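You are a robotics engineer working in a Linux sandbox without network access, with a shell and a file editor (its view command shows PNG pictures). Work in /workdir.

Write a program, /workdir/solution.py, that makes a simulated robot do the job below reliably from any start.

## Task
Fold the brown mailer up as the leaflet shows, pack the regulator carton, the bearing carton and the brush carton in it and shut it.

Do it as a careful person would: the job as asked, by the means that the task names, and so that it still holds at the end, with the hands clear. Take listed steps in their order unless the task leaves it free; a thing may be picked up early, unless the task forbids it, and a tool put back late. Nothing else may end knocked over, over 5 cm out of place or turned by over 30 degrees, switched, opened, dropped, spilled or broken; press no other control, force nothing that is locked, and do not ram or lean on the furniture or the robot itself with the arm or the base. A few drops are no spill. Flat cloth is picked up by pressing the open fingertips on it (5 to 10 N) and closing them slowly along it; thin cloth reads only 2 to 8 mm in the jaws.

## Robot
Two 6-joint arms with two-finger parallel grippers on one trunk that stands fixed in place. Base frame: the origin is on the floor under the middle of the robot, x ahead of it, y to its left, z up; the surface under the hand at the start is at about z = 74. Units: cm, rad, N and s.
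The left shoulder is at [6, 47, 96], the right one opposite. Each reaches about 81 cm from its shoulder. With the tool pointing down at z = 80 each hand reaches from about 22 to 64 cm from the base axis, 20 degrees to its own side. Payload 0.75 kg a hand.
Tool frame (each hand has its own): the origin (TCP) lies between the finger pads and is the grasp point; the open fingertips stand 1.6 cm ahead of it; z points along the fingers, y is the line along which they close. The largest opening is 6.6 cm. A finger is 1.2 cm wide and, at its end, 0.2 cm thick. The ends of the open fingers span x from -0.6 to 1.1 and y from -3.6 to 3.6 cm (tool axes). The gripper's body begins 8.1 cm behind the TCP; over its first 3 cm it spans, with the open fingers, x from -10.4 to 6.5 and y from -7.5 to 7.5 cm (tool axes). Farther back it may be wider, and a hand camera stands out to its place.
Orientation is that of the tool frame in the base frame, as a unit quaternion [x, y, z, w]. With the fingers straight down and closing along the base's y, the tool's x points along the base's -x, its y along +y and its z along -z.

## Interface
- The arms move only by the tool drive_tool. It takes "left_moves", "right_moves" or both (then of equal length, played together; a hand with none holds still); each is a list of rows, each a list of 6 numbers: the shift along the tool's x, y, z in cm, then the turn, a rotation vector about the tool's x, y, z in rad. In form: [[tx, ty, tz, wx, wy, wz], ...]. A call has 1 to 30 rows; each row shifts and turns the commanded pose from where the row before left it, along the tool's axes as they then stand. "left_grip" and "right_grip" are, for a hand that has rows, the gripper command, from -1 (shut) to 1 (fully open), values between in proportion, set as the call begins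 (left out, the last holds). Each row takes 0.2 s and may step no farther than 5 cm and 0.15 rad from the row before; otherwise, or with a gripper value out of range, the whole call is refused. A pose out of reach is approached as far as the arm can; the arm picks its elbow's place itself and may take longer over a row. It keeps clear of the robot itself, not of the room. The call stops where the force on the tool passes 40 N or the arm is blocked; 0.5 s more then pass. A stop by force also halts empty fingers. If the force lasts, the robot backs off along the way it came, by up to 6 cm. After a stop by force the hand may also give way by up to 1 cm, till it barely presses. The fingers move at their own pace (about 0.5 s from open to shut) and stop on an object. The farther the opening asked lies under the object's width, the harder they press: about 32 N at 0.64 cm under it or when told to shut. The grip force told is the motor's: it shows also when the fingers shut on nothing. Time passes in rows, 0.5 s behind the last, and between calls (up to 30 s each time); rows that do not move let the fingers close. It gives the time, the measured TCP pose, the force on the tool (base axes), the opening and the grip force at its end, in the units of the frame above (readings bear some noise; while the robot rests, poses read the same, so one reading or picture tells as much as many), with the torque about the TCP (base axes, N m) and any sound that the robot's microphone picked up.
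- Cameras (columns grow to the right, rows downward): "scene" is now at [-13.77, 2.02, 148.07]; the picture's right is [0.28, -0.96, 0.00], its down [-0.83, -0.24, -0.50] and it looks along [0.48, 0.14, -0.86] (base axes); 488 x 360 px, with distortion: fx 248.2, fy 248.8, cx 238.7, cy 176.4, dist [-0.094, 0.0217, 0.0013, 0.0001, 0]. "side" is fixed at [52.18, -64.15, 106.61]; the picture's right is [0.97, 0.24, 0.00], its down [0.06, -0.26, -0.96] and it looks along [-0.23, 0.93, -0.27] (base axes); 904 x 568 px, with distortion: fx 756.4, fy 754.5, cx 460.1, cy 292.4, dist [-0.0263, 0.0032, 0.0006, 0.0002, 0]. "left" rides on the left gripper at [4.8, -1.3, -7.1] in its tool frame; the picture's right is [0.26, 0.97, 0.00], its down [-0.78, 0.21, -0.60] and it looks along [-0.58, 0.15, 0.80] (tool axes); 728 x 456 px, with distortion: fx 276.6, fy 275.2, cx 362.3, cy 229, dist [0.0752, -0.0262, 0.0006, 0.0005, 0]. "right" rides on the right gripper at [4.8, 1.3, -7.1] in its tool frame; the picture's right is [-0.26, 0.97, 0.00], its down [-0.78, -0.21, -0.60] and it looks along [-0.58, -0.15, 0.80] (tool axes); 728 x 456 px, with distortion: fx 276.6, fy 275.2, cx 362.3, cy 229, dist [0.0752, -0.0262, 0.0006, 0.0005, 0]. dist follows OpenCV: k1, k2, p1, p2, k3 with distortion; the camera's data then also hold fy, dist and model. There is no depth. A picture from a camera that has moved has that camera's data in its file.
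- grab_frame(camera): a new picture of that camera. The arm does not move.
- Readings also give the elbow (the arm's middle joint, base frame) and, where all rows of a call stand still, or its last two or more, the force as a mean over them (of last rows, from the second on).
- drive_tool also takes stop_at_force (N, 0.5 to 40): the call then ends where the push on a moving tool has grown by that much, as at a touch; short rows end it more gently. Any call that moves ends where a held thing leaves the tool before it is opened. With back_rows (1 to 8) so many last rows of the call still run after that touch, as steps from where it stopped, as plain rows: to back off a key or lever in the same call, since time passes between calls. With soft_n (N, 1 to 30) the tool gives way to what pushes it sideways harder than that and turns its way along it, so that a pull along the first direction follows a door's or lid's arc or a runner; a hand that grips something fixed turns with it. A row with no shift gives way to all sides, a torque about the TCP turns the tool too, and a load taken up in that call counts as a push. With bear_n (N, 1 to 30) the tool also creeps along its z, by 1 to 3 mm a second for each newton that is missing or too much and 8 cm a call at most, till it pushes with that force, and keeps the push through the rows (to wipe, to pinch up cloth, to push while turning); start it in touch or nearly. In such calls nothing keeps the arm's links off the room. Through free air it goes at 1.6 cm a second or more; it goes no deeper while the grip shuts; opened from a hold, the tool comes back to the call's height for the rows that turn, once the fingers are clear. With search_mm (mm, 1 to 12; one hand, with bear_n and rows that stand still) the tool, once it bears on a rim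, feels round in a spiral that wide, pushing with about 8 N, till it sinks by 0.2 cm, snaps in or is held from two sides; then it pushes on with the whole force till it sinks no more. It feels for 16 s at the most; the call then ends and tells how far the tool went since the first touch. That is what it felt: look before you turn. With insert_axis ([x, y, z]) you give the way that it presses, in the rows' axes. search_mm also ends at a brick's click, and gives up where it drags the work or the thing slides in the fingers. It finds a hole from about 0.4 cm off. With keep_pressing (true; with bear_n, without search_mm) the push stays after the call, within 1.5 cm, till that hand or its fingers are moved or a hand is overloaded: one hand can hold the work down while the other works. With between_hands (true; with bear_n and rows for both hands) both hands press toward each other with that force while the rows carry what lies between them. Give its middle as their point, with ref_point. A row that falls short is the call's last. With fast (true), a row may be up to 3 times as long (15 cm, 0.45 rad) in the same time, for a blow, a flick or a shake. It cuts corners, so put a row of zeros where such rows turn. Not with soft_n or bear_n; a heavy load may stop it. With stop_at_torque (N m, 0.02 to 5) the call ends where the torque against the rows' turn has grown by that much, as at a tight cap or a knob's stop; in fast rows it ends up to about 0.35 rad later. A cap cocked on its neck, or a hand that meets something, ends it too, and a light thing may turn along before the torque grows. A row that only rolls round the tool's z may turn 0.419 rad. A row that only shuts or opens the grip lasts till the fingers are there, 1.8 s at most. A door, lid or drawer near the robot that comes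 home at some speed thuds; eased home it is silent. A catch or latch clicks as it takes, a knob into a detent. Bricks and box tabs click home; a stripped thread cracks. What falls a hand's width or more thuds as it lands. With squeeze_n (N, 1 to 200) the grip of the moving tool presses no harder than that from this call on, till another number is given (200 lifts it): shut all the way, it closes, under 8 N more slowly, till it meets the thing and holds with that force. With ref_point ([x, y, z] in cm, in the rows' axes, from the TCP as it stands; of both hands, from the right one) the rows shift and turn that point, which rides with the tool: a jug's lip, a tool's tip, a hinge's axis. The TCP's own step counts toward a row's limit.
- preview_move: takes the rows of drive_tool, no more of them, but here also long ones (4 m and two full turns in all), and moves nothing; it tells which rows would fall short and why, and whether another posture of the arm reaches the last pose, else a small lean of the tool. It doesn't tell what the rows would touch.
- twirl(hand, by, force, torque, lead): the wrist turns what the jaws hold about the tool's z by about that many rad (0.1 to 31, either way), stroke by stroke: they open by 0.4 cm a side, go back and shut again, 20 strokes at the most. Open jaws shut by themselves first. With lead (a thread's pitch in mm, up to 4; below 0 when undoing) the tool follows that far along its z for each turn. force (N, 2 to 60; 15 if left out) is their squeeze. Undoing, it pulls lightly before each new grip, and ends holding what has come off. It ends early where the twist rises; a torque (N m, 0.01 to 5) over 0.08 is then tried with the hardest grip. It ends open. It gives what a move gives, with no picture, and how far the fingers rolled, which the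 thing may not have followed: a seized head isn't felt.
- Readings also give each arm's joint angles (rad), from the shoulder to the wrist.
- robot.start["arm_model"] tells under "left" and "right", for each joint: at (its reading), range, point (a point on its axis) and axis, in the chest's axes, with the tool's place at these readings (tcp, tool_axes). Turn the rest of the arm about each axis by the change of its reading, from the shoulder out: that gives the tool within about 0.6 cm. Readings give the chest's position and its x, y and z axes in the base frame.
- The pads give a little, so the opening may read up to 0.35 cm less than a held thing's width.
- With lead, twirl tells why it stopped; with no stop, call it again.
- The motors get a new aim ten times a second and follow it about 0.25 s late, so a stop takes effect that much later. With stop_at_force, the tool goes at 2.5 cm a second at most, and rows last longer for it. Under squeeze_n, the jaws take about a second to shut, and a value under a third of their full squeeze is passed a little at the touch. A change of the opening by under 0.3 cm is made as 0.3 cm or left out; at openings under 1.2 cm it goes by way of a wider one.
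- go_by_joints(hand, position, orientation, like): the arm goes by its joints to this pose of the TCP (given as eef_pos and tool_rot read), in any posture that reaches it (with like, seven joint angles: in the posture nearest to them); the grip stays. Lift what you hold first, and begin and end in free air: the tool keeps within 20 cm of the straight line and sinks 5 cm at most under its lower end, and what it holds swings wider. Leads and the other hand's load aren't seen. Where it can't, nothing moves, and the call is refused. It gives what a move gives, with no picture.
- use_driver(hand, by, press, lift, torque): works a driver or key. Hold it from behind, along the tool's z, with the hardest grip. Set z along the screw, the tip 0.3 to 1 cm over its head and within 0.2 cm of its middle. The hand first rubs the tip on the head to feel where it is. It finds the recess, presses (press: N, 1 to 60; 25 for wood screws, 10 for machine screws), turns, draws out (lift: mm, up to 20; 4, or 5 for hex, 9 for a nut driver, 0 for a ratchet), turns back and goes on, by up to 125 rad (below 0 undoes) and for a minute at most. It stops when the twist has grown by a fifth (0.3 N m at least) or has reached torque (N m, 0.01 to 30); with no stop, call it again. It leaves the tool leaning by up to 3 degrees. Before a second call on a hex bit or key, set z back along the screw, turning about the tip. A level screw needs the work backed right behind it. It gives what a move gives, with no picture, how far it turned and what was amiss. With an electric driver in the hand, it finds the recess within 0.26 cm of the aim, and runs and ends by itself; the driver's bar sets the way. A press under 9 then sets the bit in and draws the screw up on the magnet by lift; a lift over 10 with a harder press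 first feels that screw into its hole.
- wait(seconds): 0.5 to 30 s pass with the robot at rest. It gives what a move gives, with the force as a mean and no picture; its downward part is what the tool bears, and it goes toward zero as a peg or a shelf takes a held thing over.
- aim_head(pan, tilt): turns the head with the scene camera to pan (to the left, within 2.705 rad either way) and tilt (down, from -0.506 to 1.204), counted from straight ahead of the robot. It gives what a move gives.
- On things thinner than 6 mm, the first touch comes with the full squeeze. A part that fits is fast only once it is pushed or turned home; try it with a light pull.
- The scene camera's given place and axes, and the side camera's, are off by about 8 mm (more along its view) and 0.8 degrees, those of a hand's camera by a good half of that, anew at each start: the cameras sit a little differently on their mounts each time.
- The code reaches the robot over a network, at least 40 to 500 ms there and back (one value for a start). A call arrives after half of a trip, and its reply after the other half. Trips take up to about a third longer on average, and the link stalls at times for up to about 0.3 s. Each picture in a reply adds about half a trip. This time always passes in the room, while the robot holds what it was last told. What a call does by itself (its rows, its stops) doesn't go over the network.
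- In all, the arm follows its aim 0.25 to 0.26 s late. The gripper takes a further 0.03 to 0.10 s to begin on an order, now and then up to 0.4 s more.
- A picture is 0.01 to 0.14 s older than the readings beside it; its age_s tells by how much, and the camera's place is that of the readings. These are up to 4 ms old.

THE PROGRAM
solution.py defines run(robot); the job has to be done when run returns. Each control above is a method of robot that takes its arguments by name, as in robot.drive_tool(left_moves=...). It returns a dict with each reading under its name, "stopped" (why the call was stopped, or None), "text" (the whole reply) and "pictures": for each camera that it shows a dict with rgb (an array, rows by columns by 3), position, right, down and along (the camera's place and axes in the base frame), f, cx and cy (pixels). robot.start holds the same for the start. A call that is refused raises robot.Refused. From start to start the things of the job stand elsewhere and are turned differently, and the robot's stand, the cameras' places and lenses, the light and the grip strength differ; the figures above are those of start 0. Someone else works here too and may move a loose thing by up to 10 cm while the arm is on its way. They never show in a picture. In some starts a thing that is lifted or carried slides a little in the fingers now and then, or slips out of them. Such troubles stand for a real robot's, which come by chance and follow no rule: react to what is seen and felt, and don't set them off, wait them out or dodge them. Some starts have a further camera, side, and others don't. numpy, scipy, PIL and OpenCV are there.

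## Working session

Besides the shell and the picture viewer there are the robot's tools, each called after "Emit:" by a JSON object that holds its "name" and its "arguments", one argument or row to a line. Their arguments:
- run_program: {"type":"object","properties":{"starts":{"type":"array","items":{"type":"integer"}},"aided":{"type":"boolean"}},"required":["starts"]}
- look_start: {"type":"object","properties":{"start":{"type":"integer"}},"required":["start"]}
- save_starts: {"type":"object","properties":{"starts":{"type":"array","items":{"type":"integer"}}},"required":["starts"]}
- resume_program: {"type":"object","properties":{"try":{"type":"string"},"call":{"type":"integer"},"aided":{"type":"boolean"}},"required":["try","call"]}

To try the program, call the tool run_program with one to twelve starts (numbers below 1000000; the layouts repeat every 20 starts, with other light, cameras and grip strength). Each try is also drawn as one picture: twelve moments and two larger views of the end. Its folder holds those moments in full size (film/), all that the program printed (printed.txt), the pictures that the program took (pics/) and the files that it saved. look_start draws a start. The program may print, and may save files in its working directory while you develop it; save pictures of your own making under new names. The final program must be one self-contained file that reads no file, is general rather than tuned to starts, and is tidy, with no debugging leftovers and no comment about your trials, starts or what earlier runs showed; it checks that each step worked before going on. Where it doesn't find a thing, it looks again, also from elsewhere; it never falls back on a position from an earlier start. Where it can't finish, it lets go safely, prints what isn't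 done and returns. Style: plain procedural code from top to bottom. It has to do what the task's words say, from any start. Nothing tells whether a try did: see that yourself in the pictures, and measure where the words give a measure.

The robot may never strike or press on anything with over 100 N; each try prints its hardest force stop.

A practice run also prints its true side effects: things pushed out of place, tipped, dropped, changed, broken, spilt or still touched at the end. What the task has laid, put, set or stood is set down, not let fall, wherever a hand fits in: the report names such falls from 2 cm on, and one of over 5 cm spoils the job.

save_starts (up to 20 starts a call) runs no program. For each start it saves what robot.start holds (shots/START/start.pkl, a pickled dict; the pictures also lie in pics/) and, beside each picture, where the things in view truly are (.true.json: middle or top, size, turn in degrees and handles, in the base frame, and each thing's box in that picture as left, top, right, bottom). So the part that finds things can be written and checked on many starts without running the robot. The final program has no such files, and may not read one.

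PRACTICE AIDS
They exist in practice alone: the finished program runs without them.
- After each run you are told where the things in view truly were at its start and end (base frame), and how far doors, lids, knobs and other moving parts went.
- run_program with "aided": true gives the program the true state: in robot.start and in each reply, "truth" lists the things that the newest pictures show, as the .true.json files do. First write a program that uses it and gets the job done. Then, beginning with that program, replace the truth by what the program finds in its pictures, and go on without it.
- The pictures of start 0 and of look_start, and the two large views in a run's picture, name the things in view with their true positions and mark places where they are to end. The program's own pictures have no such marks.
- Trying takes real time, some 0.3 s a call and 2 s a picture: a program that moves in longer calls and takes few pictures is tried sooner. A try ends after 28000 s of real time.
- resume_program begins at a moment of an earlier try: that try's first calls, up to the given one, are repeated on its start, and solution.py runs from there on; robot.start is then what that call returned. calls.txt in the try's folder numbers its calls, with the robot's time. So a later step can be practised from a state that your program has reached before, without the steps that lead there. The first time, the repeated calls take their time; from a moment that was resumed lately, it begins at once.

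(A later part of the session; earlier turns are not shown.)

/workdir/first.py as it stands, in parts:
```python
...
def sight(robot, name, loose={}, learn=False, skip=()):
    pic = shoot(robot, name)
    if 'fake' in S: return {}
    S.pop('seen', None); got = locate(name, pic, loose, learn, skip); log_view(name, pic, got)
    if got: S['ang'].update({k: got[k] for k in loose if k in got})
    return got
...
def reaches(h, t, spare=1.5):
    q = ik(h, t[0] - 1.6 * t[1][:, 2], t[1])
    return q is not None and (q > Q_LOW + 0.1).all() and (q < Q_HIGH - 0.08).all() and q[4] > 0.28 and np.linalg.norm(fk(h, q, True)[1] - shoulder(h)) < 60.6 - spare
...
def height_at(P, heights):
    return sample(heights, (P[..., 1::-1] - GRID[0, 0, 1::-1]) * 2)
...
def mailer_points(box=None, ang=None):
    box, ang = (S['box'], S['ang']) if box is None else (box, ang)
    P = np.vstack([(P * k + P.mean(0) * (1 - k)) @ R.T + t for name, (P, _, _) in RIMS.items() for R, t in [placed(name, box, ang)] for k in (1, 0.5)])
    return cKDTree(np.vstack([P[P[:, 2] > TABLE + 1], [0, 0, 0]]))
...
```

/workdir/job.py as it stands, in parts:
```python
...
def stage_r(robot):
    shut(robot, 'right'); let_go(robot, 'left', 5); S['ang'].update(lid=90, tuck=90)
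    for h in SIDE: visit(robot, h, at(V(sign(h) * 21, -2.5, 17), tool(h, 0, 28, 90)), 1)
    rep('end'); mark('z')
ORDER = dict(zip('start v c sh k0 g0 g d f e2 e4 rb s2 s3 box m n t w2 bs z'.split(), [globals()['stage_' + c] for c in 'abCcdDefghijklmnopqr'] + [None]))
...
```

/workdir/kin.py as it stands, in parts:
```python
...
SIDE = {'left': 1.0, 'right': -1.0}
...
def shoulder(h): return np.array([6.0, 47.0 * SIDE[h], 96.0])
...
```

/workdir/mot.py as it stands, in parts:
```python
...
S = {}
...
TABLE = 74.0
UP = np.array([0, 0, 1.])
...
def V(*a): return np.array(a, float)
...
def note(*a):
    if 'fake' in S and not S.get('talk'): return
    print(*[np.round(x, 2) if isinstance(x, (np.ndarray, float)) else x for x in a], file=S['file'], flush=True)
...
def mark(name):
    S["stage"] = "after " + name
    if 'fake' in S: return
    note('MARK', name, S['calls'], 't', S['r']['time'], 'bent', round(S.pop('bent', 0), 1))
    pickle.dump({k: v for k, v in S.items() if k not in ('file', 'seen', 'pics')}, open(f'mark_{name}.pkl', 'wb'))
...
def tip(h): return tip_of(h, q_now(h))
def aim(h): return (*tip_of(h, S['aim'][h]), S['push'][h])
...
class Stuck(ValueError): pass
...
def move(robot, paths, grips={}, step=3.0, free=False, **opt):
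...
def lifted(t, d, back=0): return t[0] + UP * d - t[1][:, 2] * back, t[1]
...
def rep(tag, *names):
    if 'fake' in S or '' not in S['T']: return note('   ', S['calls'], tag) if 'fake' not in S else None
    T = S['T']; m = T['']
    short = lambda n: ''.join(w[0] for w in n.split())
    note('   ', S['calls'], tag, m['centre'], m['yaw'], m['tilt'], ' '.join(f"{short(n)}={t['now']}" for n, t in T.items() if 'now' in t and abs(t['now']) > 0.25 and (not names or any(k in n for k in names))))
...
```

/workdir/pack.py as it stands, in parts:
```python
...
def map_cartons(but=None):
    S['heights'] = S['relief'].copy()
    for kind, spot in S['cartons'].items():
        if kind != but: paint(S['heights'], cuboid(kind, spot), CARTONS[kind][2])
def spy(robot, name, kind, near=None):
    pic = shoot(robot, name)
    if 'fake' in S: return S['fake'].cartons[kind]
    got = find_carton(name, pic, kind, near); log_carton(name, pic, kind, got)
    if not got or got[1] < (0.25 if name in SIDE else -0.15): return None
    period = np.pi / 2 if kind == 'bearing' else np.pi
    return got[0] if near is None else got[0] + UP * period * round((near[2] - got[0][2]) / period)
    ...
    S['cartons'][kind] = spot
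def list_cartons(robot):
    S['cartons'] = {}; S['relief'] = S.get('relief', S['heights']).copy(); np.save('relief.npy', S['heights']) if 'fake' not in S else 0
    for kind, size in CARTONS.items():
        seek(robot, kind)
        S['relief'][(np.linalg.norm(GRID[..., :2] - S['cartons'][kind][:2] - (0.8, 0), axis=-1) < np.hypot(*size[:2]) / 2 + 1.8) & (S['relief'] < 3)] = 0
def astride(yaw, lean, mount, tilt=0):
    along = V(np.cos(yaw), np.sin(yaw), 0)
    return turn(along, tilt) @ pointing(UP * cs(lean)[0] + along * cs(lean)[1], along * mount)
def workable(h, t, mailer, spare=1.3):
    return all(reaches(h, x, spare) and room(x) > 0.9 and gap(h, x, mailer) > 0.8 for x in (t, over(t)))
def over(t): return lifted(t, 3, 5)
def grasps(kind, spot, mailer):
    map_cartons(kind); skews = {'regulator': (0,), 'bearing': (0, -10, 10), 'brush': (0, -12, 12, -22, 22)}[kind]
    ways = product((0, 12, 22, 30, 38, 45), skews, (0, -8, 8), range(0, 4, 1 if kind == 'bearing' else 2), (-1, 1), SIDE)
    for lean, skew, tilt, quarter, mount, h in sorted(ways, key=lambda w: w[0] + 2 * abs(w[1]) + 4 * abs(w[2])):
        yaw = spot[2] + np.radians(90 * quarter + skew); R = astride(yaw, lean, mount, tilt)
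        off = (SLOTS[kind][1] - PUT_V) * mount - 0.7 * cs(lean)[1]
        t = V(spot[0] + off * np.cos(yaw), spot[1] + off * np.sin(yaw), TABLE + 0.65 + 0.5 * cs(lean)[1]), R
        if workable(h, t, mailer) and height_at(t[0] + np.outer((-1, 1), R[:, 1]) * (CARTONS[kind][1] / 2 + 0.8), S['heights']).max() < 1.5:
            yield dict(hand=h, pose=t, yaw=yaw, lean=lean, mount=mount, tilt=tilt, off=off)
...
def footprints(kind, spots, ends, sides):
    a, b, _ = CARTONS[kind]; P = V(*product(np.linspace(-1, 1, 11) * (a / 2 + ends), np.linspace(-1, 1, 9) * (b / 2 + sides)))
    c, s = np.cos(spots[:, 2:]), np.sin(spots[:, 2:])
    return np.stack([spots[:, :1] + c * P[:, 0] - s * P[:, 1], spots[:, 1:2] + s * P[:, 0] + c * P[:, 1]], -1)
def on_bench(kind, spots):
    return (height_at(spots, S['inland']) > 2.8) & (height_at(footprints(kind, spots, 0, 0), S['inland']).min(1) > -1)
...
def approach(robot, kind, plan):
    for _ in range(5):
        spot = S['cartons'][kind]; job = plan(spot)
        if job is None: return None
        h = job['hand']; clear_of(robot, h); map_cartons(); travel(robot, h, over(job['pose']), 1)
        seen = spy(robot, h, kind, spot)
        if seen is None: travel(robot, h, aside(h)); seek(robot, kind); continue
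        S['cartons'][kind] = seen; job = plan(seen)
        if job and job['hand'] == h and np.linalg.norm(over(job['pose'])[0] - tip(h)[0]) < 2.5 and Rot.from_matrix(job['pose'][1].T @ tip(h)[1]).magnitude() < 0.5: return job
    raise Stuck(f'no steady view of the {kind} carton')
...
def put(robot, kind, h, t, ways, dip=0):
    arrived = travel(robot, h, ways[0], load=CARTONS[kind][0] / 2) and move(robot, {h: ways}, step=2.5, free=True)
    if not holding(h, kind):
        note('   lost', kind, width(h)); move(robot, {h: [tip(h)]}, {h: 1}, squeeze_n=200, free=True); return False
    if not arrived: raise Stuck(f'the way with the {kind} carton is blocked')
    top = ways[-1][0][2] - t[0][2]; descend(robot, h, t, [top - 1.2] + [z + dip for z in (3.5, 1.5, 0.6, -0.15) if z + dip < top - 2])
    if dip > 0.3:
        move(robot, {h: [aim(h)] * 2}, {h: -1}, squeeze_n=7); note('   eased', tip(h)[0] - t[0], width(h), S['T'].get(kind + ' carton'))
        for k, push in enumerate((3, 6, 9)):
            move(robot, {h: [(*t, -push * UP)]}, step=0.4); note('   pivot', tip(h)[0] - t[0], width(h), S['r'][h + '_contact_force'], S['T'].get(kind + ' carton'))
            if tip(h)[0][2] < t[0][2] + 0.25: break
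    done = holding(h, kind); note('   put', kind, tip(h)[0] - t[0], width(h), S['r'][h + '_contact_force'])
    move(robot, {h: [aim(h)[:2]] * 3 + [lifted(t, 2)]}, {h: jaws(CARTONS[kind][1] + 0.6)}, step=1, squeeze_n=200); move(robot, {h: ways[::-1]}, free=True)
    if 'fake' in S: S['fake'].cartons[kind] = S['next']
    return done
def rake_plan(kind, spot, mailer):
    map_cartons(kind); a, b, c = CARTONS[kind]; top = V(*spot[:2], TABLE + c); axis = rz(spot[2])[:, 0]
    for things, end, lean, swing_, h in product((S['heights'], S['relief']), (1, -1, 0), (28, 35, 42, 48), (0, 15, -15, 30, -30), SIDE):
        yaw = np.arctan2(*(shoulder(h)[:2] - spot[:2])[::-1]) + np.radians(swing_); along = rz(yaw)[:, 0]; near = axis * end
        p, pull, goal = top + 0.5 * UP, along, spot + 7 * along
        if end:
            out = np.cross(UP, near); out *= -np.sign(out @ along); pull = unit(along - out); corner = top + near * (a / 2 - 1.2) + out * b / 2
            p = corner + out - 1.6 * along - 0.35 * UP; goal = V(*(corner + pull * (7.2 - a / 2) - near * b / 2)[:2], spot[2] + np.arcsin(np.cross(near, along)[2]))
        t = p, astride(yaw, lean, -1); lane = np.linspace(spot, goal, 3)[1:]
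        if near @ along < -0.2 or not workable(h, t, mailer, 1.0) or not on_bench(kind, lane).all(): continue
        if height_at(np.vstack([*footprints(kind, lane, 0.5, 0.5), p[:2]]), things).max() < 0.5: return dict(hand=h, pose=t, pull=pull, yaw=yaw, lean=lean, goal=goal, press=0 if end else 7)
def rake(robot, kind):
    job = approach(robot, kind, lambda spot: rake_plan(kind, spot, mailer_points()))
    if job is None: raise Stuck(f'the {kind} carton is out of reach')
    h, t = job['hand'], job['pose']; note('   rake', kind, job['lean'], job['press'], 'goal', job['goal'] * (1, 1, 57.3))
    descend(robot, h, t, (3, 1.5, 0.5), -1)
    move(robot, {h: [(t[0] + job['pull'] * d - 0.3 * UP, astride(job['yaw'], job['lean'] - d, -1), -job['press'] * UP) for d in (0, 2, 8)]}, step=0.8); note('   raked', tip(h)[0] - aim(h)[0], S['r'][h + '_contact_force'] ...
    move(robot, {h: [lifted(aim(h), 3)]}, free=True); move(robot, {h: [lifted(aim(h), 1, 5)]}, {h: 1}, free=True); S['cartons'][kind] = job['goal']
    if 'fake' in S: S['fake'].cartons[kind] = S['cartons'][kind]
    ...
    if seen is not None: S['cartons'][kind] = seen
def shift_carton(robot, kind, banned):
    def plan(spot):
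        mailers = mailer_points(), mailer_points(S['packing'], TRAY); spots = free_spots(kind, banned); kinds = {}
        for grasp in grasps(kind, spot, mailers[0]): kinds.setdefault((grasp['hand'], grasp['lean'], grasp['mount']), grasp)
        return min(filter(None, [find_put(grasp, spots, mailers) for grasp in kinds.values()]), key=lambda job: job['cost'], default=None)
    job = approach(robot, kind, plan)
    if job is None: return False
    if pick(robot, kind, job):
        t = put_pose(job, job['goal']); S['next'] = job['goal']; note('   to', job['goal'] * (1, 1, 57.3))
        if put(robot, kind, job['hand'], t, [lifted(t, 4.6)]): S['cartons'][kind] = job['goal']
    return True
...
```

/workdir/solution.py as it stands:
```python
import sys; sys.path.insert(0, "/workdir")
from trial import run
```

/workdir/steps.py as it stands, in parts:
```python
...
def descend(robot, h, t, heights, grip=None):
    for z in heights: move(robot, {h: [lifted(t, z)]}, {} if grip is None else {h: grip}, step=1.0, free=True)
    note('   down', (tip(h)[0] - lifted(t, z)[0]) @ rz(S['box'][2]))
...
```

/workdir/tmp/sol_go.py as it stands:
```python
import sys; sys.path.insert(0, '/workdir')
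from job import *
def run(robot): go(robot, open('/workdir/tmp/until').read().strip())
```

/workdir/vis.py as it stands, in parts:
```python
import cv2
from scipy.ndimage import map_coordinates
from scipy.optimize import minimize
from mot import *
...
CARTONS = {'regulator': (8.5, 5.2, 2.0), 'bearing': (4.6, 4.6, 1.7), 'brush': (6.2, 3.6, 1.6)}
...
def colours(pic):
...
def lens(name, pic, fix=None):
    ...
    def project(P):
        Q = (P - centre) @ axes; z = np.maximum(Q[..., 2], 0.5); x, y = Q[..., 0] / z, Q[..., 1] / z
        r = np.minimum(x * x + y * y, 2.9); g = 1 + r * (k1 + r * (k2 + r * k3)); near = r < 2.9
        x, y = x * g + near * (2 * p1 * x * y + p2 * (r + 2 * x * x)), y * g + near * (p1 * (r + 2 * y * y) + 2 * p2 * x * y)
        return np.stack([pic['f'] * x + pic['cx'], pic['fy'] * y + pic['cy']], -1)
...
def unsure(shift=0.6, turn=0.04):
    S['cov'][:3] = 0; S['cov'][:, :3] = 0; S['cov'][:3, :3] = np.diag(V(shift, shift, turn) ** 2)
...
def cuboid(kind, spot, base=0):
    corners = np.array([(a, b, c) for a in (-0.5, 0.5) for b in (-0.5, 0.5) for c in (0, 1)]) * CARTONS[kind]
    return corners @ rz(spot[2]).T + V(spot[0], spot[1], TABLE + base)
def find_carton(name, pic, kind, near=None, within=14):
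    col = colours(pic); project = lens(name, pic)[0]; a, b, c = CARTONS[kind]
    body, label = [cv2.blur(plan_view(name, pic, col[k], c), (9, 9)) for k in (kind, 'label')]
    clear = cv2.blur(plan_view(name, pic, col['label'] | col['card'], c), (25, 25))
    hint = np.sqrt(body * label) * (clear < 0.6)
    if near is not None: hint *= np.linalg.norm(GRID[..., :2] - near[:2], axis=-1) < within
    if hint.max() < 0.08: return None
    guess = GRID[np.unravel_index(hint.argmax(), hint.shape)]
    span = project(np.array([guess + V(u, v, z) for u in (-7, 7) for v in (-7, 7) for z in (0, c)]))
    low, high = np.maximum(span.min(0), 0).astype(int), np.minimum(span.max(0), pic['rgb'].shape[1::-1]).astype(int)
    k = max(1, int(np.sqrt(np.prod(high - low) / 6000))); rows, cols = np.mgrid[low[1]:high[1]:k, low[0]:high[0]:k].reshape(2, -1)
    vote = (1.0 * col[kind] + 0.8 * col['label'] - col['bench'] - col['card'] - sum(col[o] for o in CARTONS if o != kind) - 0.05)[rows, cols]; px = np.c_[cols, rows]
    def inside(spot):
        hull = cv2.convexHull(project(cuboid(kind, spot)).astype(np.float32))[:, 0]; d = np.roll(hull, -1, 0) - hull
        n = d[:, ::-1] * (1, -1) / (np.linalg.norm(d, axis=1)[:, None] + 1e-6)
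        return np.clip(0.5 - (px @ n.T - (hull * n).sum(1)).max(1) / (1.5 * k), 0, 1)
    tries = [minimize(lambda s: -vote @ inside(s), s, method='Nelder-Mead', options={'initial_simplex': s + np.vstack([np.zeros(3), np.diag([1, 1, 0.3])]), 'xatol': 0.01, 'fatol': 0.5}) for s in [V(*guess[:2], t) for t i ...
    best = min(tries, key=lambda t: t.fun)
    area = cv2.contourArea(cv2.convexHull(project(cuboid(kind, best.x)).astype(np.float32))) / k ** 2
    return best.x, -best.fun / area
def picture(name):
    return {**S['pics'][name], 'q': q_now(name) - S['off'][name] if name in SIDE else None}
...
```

Emit:
{"name": "run_program", "arguments": {
  "starts": [8,19],
  "aided": true
}}

```text
start 8: the program ran to its end; ended at 115 s after 62 calls; force stops 0; side effects: none; picture: runs/060_start8/film.png
truly, at the start (base frame, cm): brown mailer middle [30.1, 12.0, 74.1], turned -27.0 degrees; regulator carton middle [43.0, -17.7, 75.0], turned 162.0 degrees; brown mailer inside top [30.3, 12.4, 74.3], turned -27.0 degrees; bearing carton middle [53.7, 15.2, 74.8], turned -130.0 degrees; brush carton middle [62.2, 5.5, 74.8], turned -119.0 degrees; brown mailer right front ear middle [35.8, -1.0, 74.1], turned to -0.0 degrees (shut 90.0, open 0.0); brown mailer front wall middle [26.0, 3.9, 74.1], turned to 0.0 degrees (shut 90.0, open 0.0); brown mailer back wall middle [34.2, 20.1, 74.1], turned to -0.0 degrees (shut 90.0, open 0.0); brown mailer right outer wall middle [41.0, 6.4, 74.1], turned to -0.0 degrees (shut 90.0, open 0.0); brown mailer right wall top middle [44.4, 4.7, 74.1], turned to 0.0 degrees (shut 90.0, open 0.0); brown mailer right inner wall middle [47.7, 3.0, 74.1], turned to 0.0 degrees (shut 90.0, open 0.0); brown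 mailer left back ear middle [24.4, 25.0, 74.1], turned to 0.0 degrees (shut 90.0, open 0.0); brown mailer left outer wall middle [19.1, 17.6, 74.1], turned to -0.0 degrees (shut 90.0, open 0.0); brown mailer lid middle [38.3, 28.1, 74.1], turned to -0.0 degrees (shut 90.0, open 0.0); brown mailer right back ear middle [44.0, 15.0, 74.1], turned to 0.0 degrees (shut 90.0, open 0.0); brown mailer left lid wing middle [29.1, 32.7, 74.1], turned to 0.0 degrees (shut 90.0, open 0.0)
truly, at the end (base frame, cm): brown mailer middle [30.1, 12.0, 74.1], turned -27.0 degrees; regulator carton middle [43.0, -17.7, 75.0], turned 162.0 degrees; brown mailer inside top [30.3, 12.4, 74.3], turned -27.0 degrees; bearing carton middle [53.6, 15.2, 74.8], turned -130.0 degrees; brush carton middle [55.5, 10.3, 74.8], turned -120.0 degrees; brown mailer right inner wall middle [47.7, 3.0, 74.1], turned to 0.0 degrees (shut 90.0, open 0.0); brown mailer right back ear middle [44.0, 15.0, 74.1], turned to 0.0 degrees (shut 90.0, open 0.0); brown mailer right wall top middle [44.4, 4.7, 74.1], turned to 0.0 degrees (shut 90.0, open 0.0); brown mailer right lid wing middle [47.4, 23.4, 74.1], turned to 0.0 degrees (shut 90.0, open 0.0); brown mailer right outer wall middle [41.0, 6.4, 74.1], turned to -0.0 degrees (shut 90.0, open 0.0); mailer leaflet middle [69.5, 30.0, 87.3], turned -51.0 degrees; brown mailer back wall middle [34.2, 20.1, 74.1], turned to -0.0 degrees (shut 90.0, open 0.0); brown mailer right front ear middle [35.8, -1.0, 74.1], turned to -0.0 degrees (shut 90.0, open 0.0); brown mailer lid middle [38.3, 28.1, 74.1], turned to -0.0 degrees (shut 90.0, open 0.0); brown mailer tuck flap middle [42.2, 35.7, 74.1], turned to -0.0 degrees (shut 90.0, open 0.0); small heat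 sink middle [73.1, -11.5, 74.7], turned -35.0 degrees
truly, parts that move: brown mailer right front ear turns from 90 (shut) to 0 (open) degrees: -0 at the start, -0 to -0 on the way, -0 at the end; brown mailer front wall turns from 90 (shut) to 0 (open) degrees: 0 at the start, 0 to 0 on the way, 0 at the end; brown mailer back wall turns from 90 (shut) to 0 (open) degrees: -0 at the start, -0 to -0 on the way, -0 at the end; brown mailer right outer wall turns from 90 (shut) to 0 (open) degrees: -0 at the start, -0 to -0 on the way, -0 at the end; brown mailer right wall top turns from 90 (shut) to 0 (open) degrees: 0 at the start, 0 to 0 on the way, 0 at the end; brown mailer right inner wall turns from 90 (shut) to 0 (open) degrees: 0 at the start, 0 to 0 on the way, 0 at the end; brown mailer left back ear turns from 90 (shut) to 0 (open) degrees: 0 at the start, 0 to 0 on the way, 0 at the end; brown mailer left outer wall turns from 90 (shut) to 0 (open) degrees: -0 at the start, -0 to -0 on the way, -0 at the end

start 19: the program ran to its end; ended at 174 s after 84 calls; force stops 0; side effects: none; picture: runs/060_start19/film.png
truly, at the start (base frame, cm): brown mailer middle [33.3, 5.9, 74.1], turned -35.0 degrees; regulator carton middle [65.9, -15.4, 75.0], turned -49.0 degrees; brown mailer inside top [33.5, 6.2, 74.3], turned -35.0 degrees; bearing carton middle [50.4, -21.6, 74.8], turned 83.0 degrees; brush carton middle [57.6, -10.2, 74.8], turned -60.0 degrees; brown mailer right front ear middle [37.1, -7.8, 74.1], turned to -0.0 degrees (shut 90.0, open 0.0); brown mailer back wall middle [38.5, 13.4, 74.1], turned to -0.0 degrees (shut 90.0, open 0.0); brown mailer left back ear middle [29.4, 19.6, 74.1], turned to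 0.0 degrees (shut 90.0, open 0.0); brown mailer left outer wall middle [23.2, 13.0, 74.1], turned to -0.0 degrees (shut 90.0, open 0.0); brown mailer front wall middle [28.0, -1.5, 74.1], turned to 0.0 degrees (shut 90.0, open 0.0); brown mailer right back ear middle [47.4, 6.9, 74.1], turned to 0.0 degrees (shut 90.0, open 0.0); brown mailer lid middle [43.7, 20.7, 74.1], turned to -0.0 degrees (shut 90.0, open 0.0); brown mailer right outer wall middle [43.3, -1.2, 74.1], turned to -0.0 degrees (shut 90.0, open 0.0); brown mailer left wall top middle [20.1, 15.2, 74.1], turned to 0.0 degrees (shut 90.0, open 0.0); brown mailer left front ear middle [19.1, 4.9, 74.1], turned to -0.0 degrees (shut 90.0, open 0.0); brown mailer right inner wall middle [49.4, -5.5, 74.1], turned to 0.0 degrees (shut 90.0, open 0.0)
truly, at the end (base frame, cm): brown mailer middle [33.2, 5.9, 74.1], turned -35.0 degrees; regulator carton middle [37.5, 0.0, 75.3], turned 1.0 degrees; brown mailer inside top [33.5, 6.2, 74.3], turned -35.0 degrees; bearing carton middle [30.8, -6.0, 75.1], turned -91.0 degrees; brush carton middle [57.6, -10.2, 74.8], turned -60.0 degrees; brown mailer front wall middle [28.0, -1.5, 74.1], turned to -0.0 degrees (shut 90.0, open 0.0); brown mailer right front ear middle [37.1, -7.8, 74.2], turned to 0.0 degrees (shut 90.0, open 0.0); brown mailer right outer wall middle [43.3, -1.2, 74.2], turned to 0.0 degrees (shut 90.0, open 0.0); brown mailer left front ear middle [19.1, 4.9, 74.2], turned to 0.0 degrees (shut 90.0, open 0.0); brown mailer right wall top middle [46.4, -3.4, 74.2], turned to 0.0 degrees (shut 90.0, open 0.0); brown mailer right inner wall middle [49.4, -5.5, 74.2], turned to -0.0 degrees (shut 90.0, open 0.0); brown mailer left outer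 wall middle [23.2, 13.0, 74.2], turned to 0.0 degrees (shut 90.0, open 0.0); brown mailer back wall middle [38.5, 13.4, 74.1], turned to 0.0 degrees (shut 90.0, open 0.0); brown mailer right back ear middle [47.4, 6.9, 74.2], turned to 0.0 degrees (shut 90.0, open 0.0); brown mailer left lid wing middle [35.3, 26.5, 74.1], turned to -0.0 degrees (shut 90.0, open 0.0); brown mailer left wall top middle [20.1, 15.2, 74.2], turned to -0.0 degrees (shut 90.0, open 0.0)
truly, parts that move: brown mailer right front ear turns from 90 (shut) to 0 (open) degrees: -0 at the start, -0 to -0 on the way, 0 at the end; brown mailer back wall turns from 90 (shut) to 0 (open) degrees: -0 at the start, -0 to -0 on the way, 0 at the end; brown mailer left back ear turns from 90 (shut) to 0 (open) degrees: 0 at the start, 0 to 0 on the way, -0 at the end; brown mailer left outer wall turns from 90 (shut) to 0 (open) degrees: -0 at the start, -0 to -0 on the way, 0 at the end; brown mailer front wall turns from 90 (shut) to 0 (open) degrees: 0 at the start, 0 to 0 on the way, -0 at the end; brown mailer right back ear turns from 90 (shut) to 0 (open) degrees: 0 at the start, 0 to 0 on the way, 0 at the end; brown mailer lid turns from 90 (shut) to 0 (open) degrees: -0 at the start, -0 to -0 on the way, -0 at the end; brown mailer right outer wall turns from 90 (shut) to 0 (open) degrees: -0 at the start, -0 to -0 on the way, 0 at the end
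```

```bash
cd /workdir; for r in 060_start8 060_start19; do echo "== $r"; grep -vE "view [0-9]+ (left|right|scene) points|route|down" runs/$r/log.txt | sed -E "s/'size': [^]]*\], //; s/'name': '[a-z ]*', //; s/, 'box'.*//" | cut -c1-260; done
```

```text
== 060_start8
blank 1.02
folding [38.5   7.   -1.57] 9.96
packing [32.5   2.   -1.57] 6.0
fix [ 0.49 -0.29  0.19 -1.36 -0.1  -2.51] [ 1.44  0.33 -0.31 -3.19 -0.69  0.67] [ 0.09  0.01 -0.29] [ 0.39  0.1  -0.38] [0.1  0.11 0.  ]
MARK v 26 t 59.7 bent 0
  view 12 scene regulator [ 42.97 -17.65 164.23] 0.75 true ([43.0, -17.7, 75.0], 162.0)
  view 13 scene bearing [53.46 15.3  45.28] 0.48 true ([53.7, 15.2, 74.8], -130.0)
  view 14 scene brush [62.01  5.52 59.36] 0.31 true ([62.2, 5.5, 74.8], -119.0)
36 l aim [28.61  9.07  9.2 ] err [-0.24  0.08 -1.44] F [-5.  1.  2.] w 6.59
  view 15 left brush [62.25  5.38 60.54] 0.75 true ([62.2, 5.5, 74.8], -119.0)
   rake brush 35 7 goal [56.62  9.54 60.54]
   raked [ 0.28 -0.31  0.43] [6.6, -4.8, 5.9]
  view 16 left brush [55.51 10.35 61.18] 0.58 true ([55.5, 10.3, 74.8], -120.0)
  view 17 left brush [ 55.14  12.92 132.11] 0.24 true ([55.5, 10.3, 74.8], -120.0)
  view 18 scene brush [55.38 10.53 59.36] 0.24 true ([55.5, 10.3, 74.8], -120.0)
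  view 19 left brush [ 55.05  13.02 133.01] 0.27 true ([55.5, 10.3, 74.8], -120.0)
  view 20 left brush [55.55 10.3  60.98] 0.57 true ([55.5, 10.3, 74.8], -120.0)
  view 21 left brush [ 55.09  12.98 -47.19] 0.25 true ([55.5, 10.3, 74.8], -120.0)
  view 22 scene brush [55.39 10.5  59.88] 0.25 true ([55.5, 10.3, 74.8], -120.0)
  view 23 left brush [ 55.05  13.03 132.49] 0.28 true ([55.5, 10.3, 74.8], -120.0)
FAILED Traceback (most recent call last):
  File "/workdir/trial.py", line 19, in run
    pivot_test(robot, 'brush', 22, dict(right=(36, 0), left=(36, 14))); pivot_test(robot, 'regulator', 30, dict(right=(33, 2), left=(36, 14)))
    ~~~~~~~~~~^^^^^^^^^^^^^^^^^^^^^^^^^^^^^^^^^^^^^^^^^^^^^^^^^^^^^^^^
  File "/workdir/trial.py", line 5, in pivot_test
    job = approach(robot, kind, plan)
  File "/workdir/pack.py", line 101, in approach
    raise Stuck(f'no steady view of the {kind} carton')
mot.Stuck: no steady view of the brush carton

== 060_start19
blank 1.06
folding [38.5   7.   -1.57] 10.66
packing [32.94  1.96 -1.57] 5.94
fix [ 0.15 -0.41  0.28 -0.18  0.65 -1.4 ] [ 1.33  0.08 -0.1  -3.26 -0.12 -1.58] [-0.16 -0.02  0.15] [0.27 0.04 0.3 ] [0.1  0.12 0.  ]
MARK v 26 t 68.7 bent 0
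  view 12 scene regulator [ 65.51 -15.45 131.79] 0.72 true ([65.9, -15.4, 75.0], -49.0)
  view 13 scene bearing [ 50.11 -21.41  83.46] 0.19 true ([50.4, -21.6, 74.8], 83.0)
  view 14 scene brush [ 57.13 -10.13 122.68] 0.19 true ([57.6, -10.2, 74.8], -60.0)
  view 15 right regulator [ 65.86 -15.29 130.75] 0.42 true ([65.9, -15.4, 75.0], -49.0)
   rake regulator 48 0 goal [ 65.34 -15.22 218.6 ]
   raked [-0.07  0.12 -0.17] [6.5, 3.2, -1.0]
  view 16 right regulator [ 60.09 -20.21 133.87] 0.29 true ([60.1, -20.3, 75.0], -47.0)
  view 17 right regulator [ 59.93 -20.28 -46.48] 0.8 true ([60.1, -20.3, 75.0], -47.0)
   pick regulator miss [-0.13 -0.2  -0.43] w 5.12 ('hand', 'right') ('lean', 12) ('mount', 1) ('tilt', 0)
dip 1.19 0.16
   eased [0.02 0.04 0.9 ] 5.16 {'centre': [37.8, 0.2, 76.0], 'yaw': 0.0, 'tilt': 10, 'foot_top_z': [74.3, 77.7]}
   pivot [-0.19 -0.02 -0.05] 5.16 [0.0, 1.0, 6.9] {'centre': [37.5, 0.1, 75.3], 'yaw': 0.0, 'tilt': 0, 'foot_top_z': [74.3, 76.3]}
   put regulator [-0.19 -0.02 -0.05] 5.16 [0.0, 1.0, 6.9]
  view 18 right regulator [37.34 -0.11  1.45] 0.74 true ([37.5, 0.0, 75.3], 1.0)
  view 19 right bearing [ 50.41 -21.58  -7.3 ] 0.75 true ([50.4, -21.6, 74.8], 83.0)
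   pick bearing miss [-0.05  0.01  0.01] w 4.48 ('hand', 'right') ('lean', 30) ('mount', -1) ('tilt', 0)
dip 0.98 0.81
   eased [ 0.06 -0.09  0.83] 4.56 {'centre': [30.5, -5.9, 76.2], 'yaw': -90.0, 'tilt': 29, 'foot_top_z': [74.3, 78.1]}
   pivot [ 0.39 -0.19  0.06] 4.56 [1.5, 0.1, 4.8] {'centre': [30.8, -6.0, 75.5], 'yaw': -91.0, 'tilt': 10, 'foot_top_z': [74.3, 76.7]}
   put bearing [ 0.39 -0.19  0.06] 4.56 [1.5, 0.1, 4.8]
  view 20 right bearing [30.58 -6.14 -0.22] 0.76 true ([30.8, -6.0, 75.1], -91.0)
```

```bash
cd /workdir; python - <<'E'
import pickle,cv2,numpy as np
from job import *
name,pic,kind,box,fix,T=pickle.load(open('runs/060_start8/view_017.pkl','rb')); S['fix']=fix
col=colours(pic); im=cv2.imread('runs/060_start8/view_017.jpg')
m=np.zeros_like(im); m[col['bench']]=(80,80,80); m[col['card']]=(40,90,140); m[col['label']]=(255,255,255); m[col['bearing']]=(0,255,255); m[col['brush']]=(0,255,0); m[col['regulator']]=(255,0,0)
cv2.imwrite('tmp/a.png',np.hstack([im,m]))
E
```

```text
(no output)
```

View /workdir/tmp/a.png

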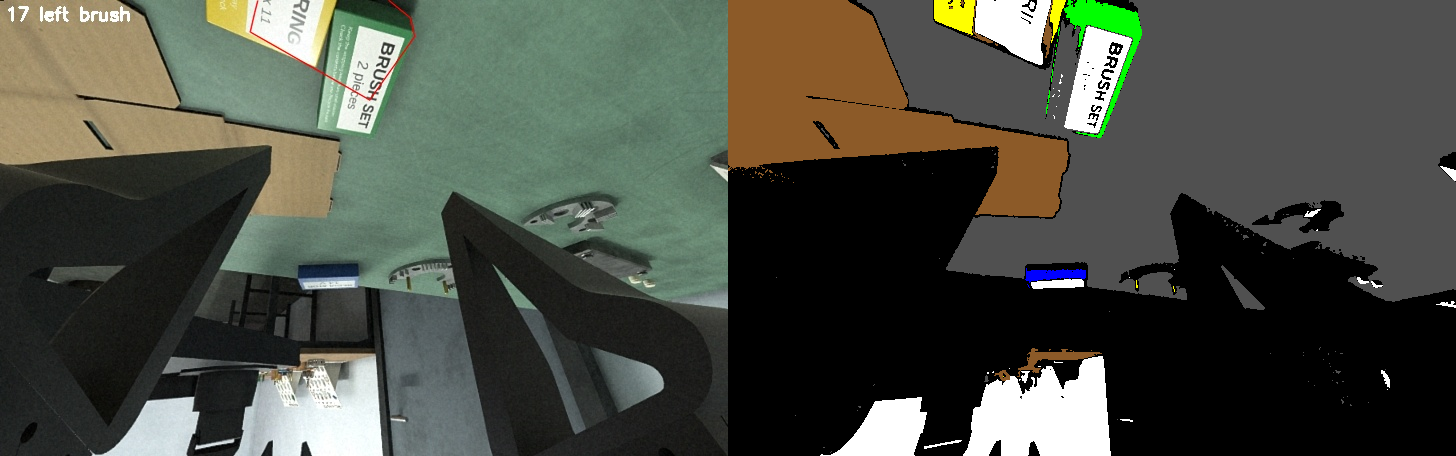

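```bash
cd /workdir; cat > tmp/lab.py <<'E'
import sys; sys.path.insert(0,'/workdir')
import pickle,glob
from job import *
out={k:[] for k in CARTONS}
for f in sorted(glob.glob('runs/0[56]*/view_*.pkl')):
    name,pic,kind,box,fix,T=pickle.load(open(f,'rb'))
    if not isinstance(kind,str) or name=='scene' or kind+' carton' not in T: continue
    S['fix']=fix; t=T[kind+' carton']; 
    u,v=np.meshgrid(np.arange(-5,5,0.05),np.arange(-3.5,3.5,0.05)[::-1]); P=np.stack([u,v,0*u],-1)@rz(np.radians(t['yaw'])).T+V(*t['centre'][:2],t['foot_top_z'][1])
    px=lens(name,pic)[0](P).astype(np.float32); out[kind].append(cv2.remap(pic['rgb'],px[...,0],px[...,1],1)[...,::-1])
print({k:len(v) for k,v in out.items()})
cv2.imwrite('tmp/a.png',np.vstack([np.hstack([v[i] for i in np.linspace(0,len(v)-1,7).astype(int)]) for v in out.values()]))
E
python tmp/lab.py
```

```text
{'regulator': 11, 'bearing': 13, 'brush': 21}
```

View /workdir/tmp/a.png

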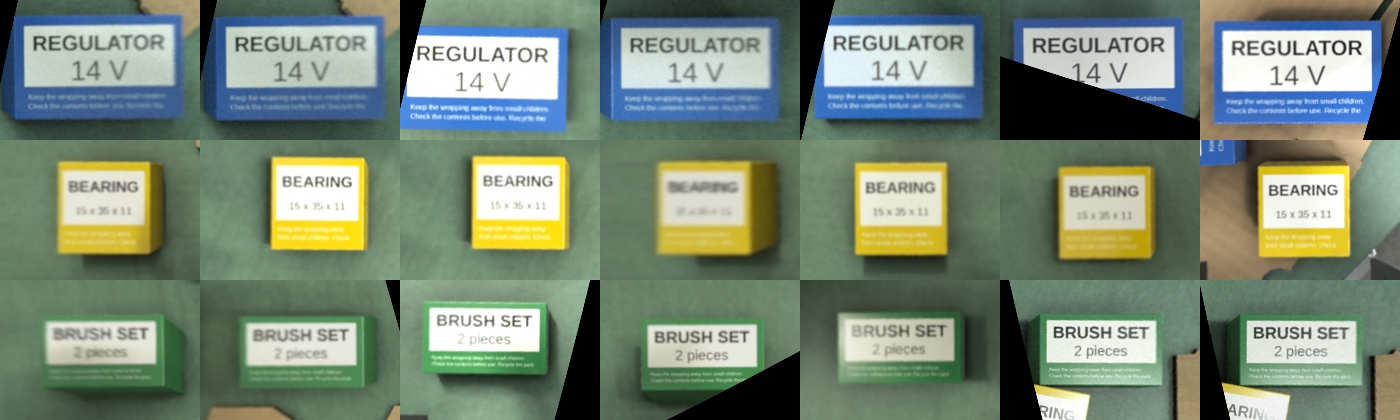

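```bash
cd /workdir; cat > tmp/evalc.py <<'E'
import sys,time; sys.path.insert(0,'/workdir')
import pickle,glob
from job import *
rows=[]; t0=time.time()
for f in sorted(glob.glob('runs/0[5-9]*/view_*.pkl')):
    name,pic,kind,box,fix,T=pickle.load(open(f,'rb'))
    if not isinstance(kind,str) or kind+' carton' not in T: continue
    S['fix']=fix; t=T[kind+' carton']; got=find_carton(name,pic,kind,None if name=='scene' else V(*t['centre'][:2],0)+(1,-1,0))
    per=90 if kind=='bearing' else 180
    rows.append((name=='scene',kind,*( (np.linalg.norm(got[0][:2]-t['centre'][:2]),abs((np.degrees(got[0][2])-t['yaw']+per/2)%per-per/2),got[1]) if got else (99,99,-9)),f))
for sc in (0,1):
    for k in CARTONS:
        a=np.array([r[2:5] for r in rows if r[0]==sc and r[1]==k]); print('scene' if sc else 'hand',k,len(a),'err med',np.median(a[:,0]).round(2),'yaw',np.median(a[:,1]).round(1),'score min/med',a[:,2].min().round(2),np.median(a[:,2]).round(2))
for r in rows:
    if r[2]>0.6 or r[3]>6: print(*[round(x,2) if isinstance(x,float) else x for x in r])
print((time.time()-t0)/len(rows))
E
python tmp/evalc.py; python - <<'E'
s=open('vis.py').read()
a=s.index("    vote = (1.0 * col[kind]"); b=s.index("def picture(")
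s=s[:a]+'''    other = col['card'] | np.any([col[o] for o in CARTONS if o != kind], 0); px = np.c_[cols, rows]
    on_body = (1.0 * col[kind] - 0.3 * col['label'] - 0.6 * col['bench'] - other - 0.05)[rows, cols]
    on_label = (1.0 * col['label'] - 0.3 * col[kind] - col['bench'] - other - 0.05)[rows, cols]
    def inside(P):
        hull = cv2.convexHull(project(P).astype(np.float32))[:, 0]; d = np.roll(hull, -1, 0) - hull
        n = d[:, ::-1] * (1, -1) / (np.linalg.norm(d, axis=1)[:, None] + 1e-6)
        return np.clip(0.5 - (px @ n.T - (hull * n).sum(1)).max(1) / (1.5 * k), 0, 1)
    def cost(spot):
        label = V(*product((-0.45 * a, 0.45 * a), (-0.18 * b, 0.41 * b), (c,))) @ rz(spot[2]).T + V(*spot[:2], TABLE)
        return (on_body - on_label) @ inside(label) - on_body @ inside(cuboid(kind, spot))
    tries = [minimize(cost, s, method='Nelder-Mead', options={'initial_simplex': s + np.vstack([np.zeros(3), np.diag([1, 1, 0.3])]), 'xatol': 0.02, 'fatol': 0.5}) for s in [V(*guess[:2], t) for t in np.arange(0, 2 * np.pi, np.pi / 4)]]
    best = min(tries, key=lambda t: t.fun)
    area = cv2.contourArea(cv2.convexHull(project(cuboid(kind, best.x)).astype(np.float32))) / k ** 2
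    return best.x, -best.fun / area
'''+s[b:]
s=s.replace("import cv2\n","import cv2\nfrom itertools import product\n",1)
open('vis.py','w').write(s)
E
python tmp/evalc.py
```

```text
hand regulator 11 err med 0.15 yaw 0.5 score min/med 0.29 0.74
hand bearing 13 err med 0.19 yaw 0.7 score min/med 0.73 0.75
hand brush 21 err med 0.12 yaw 0.5 score min/med 0.24 0.58
scene regulator 8 err med 0.32 yaw 1.7 score min/med 0.72 0.77
scene bearing 8 err med 0.5 yaw 1.4 score min/med 0.13 0.35
scene brush 11 err med 0.58 yaw 0.9 score min/med -0.02 0.2
True regulator 1.04 1.08 0.77 runs/050_start10/view_012.pkl
True bearing 2.01 7.58 0.13 runs/050_start10/view_013.pkl
True brush 1.24 0.92 -0.02 runs/050_start10/view_014.pkl
True brush 0.6 0.59 0.21 runs/051_start0/view_014.pkl
True regulator 1.06 1.1 0.77 runs/051_start10/view_012.pkl
True bearing 1.96 7.61 0.13 runs/051_start10/view_013.pkl
True brush 1.26 0.94 -0.02 runs/051_start10/view_014.pkl
False regulator 0.99 1.18 0.73 runs/051_start10/view_039.pkl
False bearing 0.9 0.66 0.74 runs/051_start10/view_040.pkl
False bearing 0.88 0.67 0.79 runs/051_start10/view_041.pkl
False brush 0.95 0.39 0.67 runs/051_start10/view_042.pkl
False regulator 0.98 1.09 0.7 runs/058_start10/view_039.pkl
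False bearing 0.91 0.75 0.75 runs/058_start10/view_040.pkl
False bearing 0.93 0.7 0.79 runs/058_start10/view_041.pkl
False brush 0.94 0.37 0.65 runs/058_start10/view_042.pkl
True bearing 0.74 0.79 0.25 runs/059_start4/view_013.pkl
True brush 1.08 6.41 0.07 runs/059_start4/view_014.pkl
False brush 2.65 72.1 0.24 runs/060_start8/view_017.pkl
False brush 2.75 73.0 0.27 runs/060_start8/view_019.pkl
False brush 2.71 72.81 0.25 runs/060_start8/view_021.pkl
False brush 2.76 72.48 0.28 runs/060_start8/view_023.pkl
0.13645557893647087
hand regulator 11 err med 0.1 yaw 0.2 score min/med 0.32 0.79
hand bearing 13 err med 0.18 yaw 0.5 score min/med 0.77 0.81
hand brush 21 err med 0.11 yaw 0.4 score min/med 0.18 0.61
scene regulator 8 err med 0.28 yaw 0.6 score min/med 0.72 0.79
scene bearing 8 err med 0.38 yaw 1.5 score min/med 0.18 0.38
scene brush 11 err med 0.35 yaw 1.0 score min/med 0.13 0.31
True regulator 0.87 0.02 0.79 runs/050_start10/view_012.pkl
True bearing 1.93 7.48 0.18 runs/050_start10/view_013.pkl
True brush 1.62 0.53 0.13 runs/050_start10/view_014.pkl
True regulator 0.88 0.02 0.78 runs/051_start10/view_012.pkl
True bearing 1.98 7.51 0.18 runs/051_start10/view_013.pkl
True brush 1.63 0.96 0.13 runs/051_start10/view_014.pkl
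False regulator 0.98 1.1 0.79 runs/051_start10/view_039.pkl
False bearing 0.89 0.76 0.78 runs/051_start10/view_040.pkl
False bearing 0.88 0.47 0.85 runs/051_start10/view_041.pkl
False brush 1.01 0.7 0.73 runs/051_start10/view_042.pkl
False regulator 1.0 0.98 0.76 runs/058_start10/view_039.pkl
False bearing 0.93 0.89 0.8 runs/058_start10/view_040.pkl
False bearing 0.94 0.82 0.85 runs/058_start10/view_041.pkl
False brush 0.97 0.38 0.71 runs/058_start10/view_042.pkl
True bearing 0.64 1.92 0.28 runs/059_start4/view_013.pkl
True brush 1.36 0.51 0.2 runs/059_start4/view_014.pkl
False brush 3.08 76.99 0.19 runs/060_start8/view_019.pkl
False brush 3.04 74.58 0.18 runs/060_start8/view_023.pkl
0.42306604650285506
```

```bash
cd /workdir; python - <<'E'
s=open('vis.py').read()
s=s.replace("for s in [V(*guess[:2], t) for t in np.arange(0, 2 * np.pi, np.pi / 4)]]","for s in sorted(starts, key=cost)[:4]]")
s=s.replace("    tries = [minimize(cost","    starts = V(*guess[:2], 0) + V(*product(np.linspace(-3, 3, 5), np.linspace(-3, 3, 5), np.arange(0, 2 * np.pi, np.pi / 6)))\n    tries = [minimize(cost")
open('vis.py','w').write(s)
s=open('pack.py').read()
a=s.index("def rake_plan("); b=s.index("def shift_carton(")
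s=s[:a]+'''def rake_plan(kind, spot, mailer):
    map_cartons(kind)
    for things, lean, swing_, h in product((S['heights'], S['relief']), (20, 28, 35, 42, 48), (0, 15, -15, 30, -30, 45, -45), SIDE):
        yaw = np.arctan2(*(shoulder(h)[:2] - spot[:2])[::-1]) + np.radians(swing_); pull = rz(yaw)[:, 0]
        t = V(*spot[:2], TABLE + CARTONS[kind][2] + 0.5), astride(yaw, lean, -1); lane = spot + np.outer((3, 5.5, 8), pull); end = t[0] + 8 * pull, astride(yaw, lean - 8, -1)
        if workable(h, t, mailer, 1.0) and workable(h, end, mailer, 1.0) and on_bench(kind, lane).all() and height_at(footprints(kind, lane, 0.5, 0.5), things).max() < 0.5:
            return dict(hand=h, pose=t, end=end, goal=lane[-1])
def rake(robot, kind):
    job = approach(robot, kind, lambda spot: rake_plan(kind, spot, mailer_points()))
    if job is None: raise Stuck(f'the {kind} carton is out of reach')
    h, t = job['hand'], job['pose']; note('   rake', kind, 'goal', job['goal'] * (1, 1, 57.3))
    descend(robot, h, t, (3, 1.5, 0.5), -1)
    move(robot, {h: [(*lifted(x, -0.3), -7 * UP) for x in (t, job['end'])]}, step=0.8); note('   raked', tip(h)[0] - aim(h)[0], S['r'][h + '_contact_force'])
    move(robot, {h: [lifted(aim(h), 3)]}, free=True); move(robot, {h: [lifted(aim(h), 1, 5)]}, {h: 1}, free=True); S['cartons'][kind] = job['goal']
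    if 'fake' in S: S['fake'].cartons[kind] = S['cartons'][kind]
    seen = spy(robot, h, kind, S['cartons'][kind])
    if seen is not None: S['cartons'][kind] = seen
'''+s[b:]
s=s.replace("for k, push in enumerate((3, 6, 9)):","for push in (6, 10):")
s=s.replace("if tip(h)[0][2] < t[0][2] + 0.25: break","if tip(h)[0][2] < t[0][2] + 0.1: break")
s=s.replace("(0.25 if name in SIDE else -0.15)","(0.27 if name in SIDE else 0.0)")
s=s.replace("    map_cartons(kind); skews","    map_cartons(kind); skews")
s=s.replace("def list_cartons(robot):\n    S['cartons'] = {};","def list_cartons(robot):\n    S['cartons'] = {};")
open('pack.py','w').write(s)
E
python tmp/evalc.py | grep -v start10; cp tmp/sol_go.py solution.py; python tmp/dbg4.py $(seq 0 19) | cut -c1-170
```

```text
hand regulator 11 err med 0.1 yaw 0.2 score min/med 0.32 0.8
hand bearing 13 err med 0.18 yaw 0.6 score min/med 0.77 0.81
hand brush 21 err med 0.14 yaw 0.5 score min/med 0.18 0.61
scene regulator 8 err med 0.28 yaw 0.4 score min/med 0.72 0.79
scene bearing 8 err med 0.38 yaw 1.3 score min/med 0.18 0.38
scene brush 11 err med 0.35 yaw 0.7 score min/med 0.13 0.31
True bearing 0.63 2.12 0.28 runs/059_start4/view_013.pkl
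True brush 1.36 0.69 0.2 runs/059_start4/view_014.pkl
False brush 0.78 0.59 0.33 runs/060_start8/view_017.pkl
False brush 3.07 76.72 0.19 runs/060_start8/view_019.pkl
False brush 0.75 1.35 0.34 runs/060_start8/view_021.pkl
False brush 3.04 74.67 0.18 runs/060_start8/view_023.pkl
0.39461560050646466
0 ok  pick:reg(r12,1)->[53. -9.] pick:bea(l22,-1)->[60. 15.] pick:reg(r12,-1) pick:bea(l22,-1) rake:bru pick:bru(l0,1)
1 ok  pick:bea(r0,-1)->[ 46. -22.] pick:bru(l0,1)->[59. 23.] pick:reg(r22,1)->[53. -4.] pick:reg(r22,1) pick:bea(r0,-1) pick:bru(l0,-1)
2 ok  pick:reg(r0,-1)->[ 51. -14.] pick:bea(l38,-1)->[64.  9.] pick:reg(r0,-1) pick:bea(l38,-1) pick:bru(r38,1)
3 ok  pick:reg(r0,-1)->[ 47. -22.] pick:reg(r0,-1) pick:bea(r30,-1) pick:bru(l38,1)
4 ok  pick:reg(r22,1)->[57. -7.] pick:reg(r22,1) pick:bea(l30,-1) pick:bru(l38,1)
5 ok  pick:reg(r0,-1)->[ 50. -20.] pick:bea(l0,-1)->[59. 24.] pick:reg(r0,-1) pick:bea(l0,-1) pick:bru(l38,-1)
6 ok  pick:reg(r0,1)->[ 50. -22.] pick:bea(r12,-1)->[55. -8.] pick:bru(l22,1)->[58.  7.] pick:reg(r0,-1) pick:bea(r12,-1) pick:bru(l22,-1)
7 ok  pick:reg(r0,1)->[ 50. -21.] pick:bea(r38,-1)->[60. -2.] pick:reg(r0,-1) pick:bea(r38,-1) pick:bru(l38,-1)
8 ok  pick:reg(r0,-1)->[ 45. -23.] pick:bea(l12,-1)->[60. 17.] pick:reg(r0,-1) pick:bea(l12,-1) rake:bru pick:bru(l0,1)
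9 ok  pick:reg(r0,-1) pick:bea(r0,-1) pick:bru(r0,-1)
10 ok  pick:reg(r0,-1) pick:bea(r12,-1) pick:bru(r0,-1)
11 ok  pick:reg(r0,-1)->[ 61. -33.] pick:bru(l12,1)->[60. 16.] pick:reg(r0,-1) pick:bea(r30,-1) pick:bru(l12,1)
12 ok  pick:bea(r0,-1)->[ 48. -21.] pick:reg(r22,1)->[53. -7.] pick:reg(r12,1) pick:bea(r0,-1) pick:bru(l38,1)
13 ok  pick:reg(r0,-1) pick:bea(r0,-1) pick:bru(r0,-1)
14 ok  pick:reg(r12,-1)->[ 53. -12.] pick:reg(r0,1) pick:bea(l30,-1) rake:bru pick:bru(r12,-1)
15 ok  pick:reg(r0,-1) pick:bea(r0,-1) pick:bru(r0,-1)
16 ok  pick:reg(r0,-1)->[ 48. -25.] pick:bea(l22,-1)->[58. 10.] pick:reg(r0,-1) pick:bea(l22,-1) pick:bru(r45,-1)
17 ok  pick:reg(r0,-1)->[ 48. -22.] pick:bru(l22,-1)->[58.  7.] pick:reg(r0,-1) pick:bea(l30,-1) pick:bru(l22,-1)
18 ok  pick:reg(r30,-1)->[55. -7.] pick:bea(l22,-1)->[56.  5.] pick:bru(l12,1)->[60. 16.] pick:reg(r22,1) pick:bea(l22,-1) pick:bru(l12,1)
19 ok  rake:reg pick:reg(r12,1) pick:bea(r0,-1) pick:bru(r12,1)
```

```bash
cd /workdir; python - <<'E'
s=open('vis.py').read()
s=s.replace("for s in sorted(starts, key=cost)[:4]]","for s in sorted(starts, key=cost)[:4] + ([] if near is None else [near, near + UP * np.pi])]")
open('vis.py','w').write(s)
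s=open('pack.py').read()
s=s.replace("""        seen = spy(robot, h, kind, spot)
        if seen is None: travel""","""        seen = spy(robot, h, kind, spot)
        if seen is None and reaches(h, lifted(job['pose'], 3, 11), 0.5):
            move(robot, {h: [lifted(job['pose'], 3, 11)]}, free=True); seen = spy(robot, h, kind, spot); move(robot, {h: [over(job['pose'])]}, free=True)
        if seen is None: travel""")
open('pack.py','w').write(s)
s=open('job.py').read()
s=s.replace("""    rep('end'); mark('z')""","""    for h in SIDE: unsure(); sight(robot, h, dict(lid=15))
    sight(robot, 'scene', dict(lid=15)); rep('end'); mark('z')""")
open('job.py','w').write(s)
E
cat tmp/until; python dry.py 4 | tail -3
```

```text
z
   m pick<pack l:table=0.2
   w2 dip_lid<stage_q r:table=-0.1
time 972 calls 470
```

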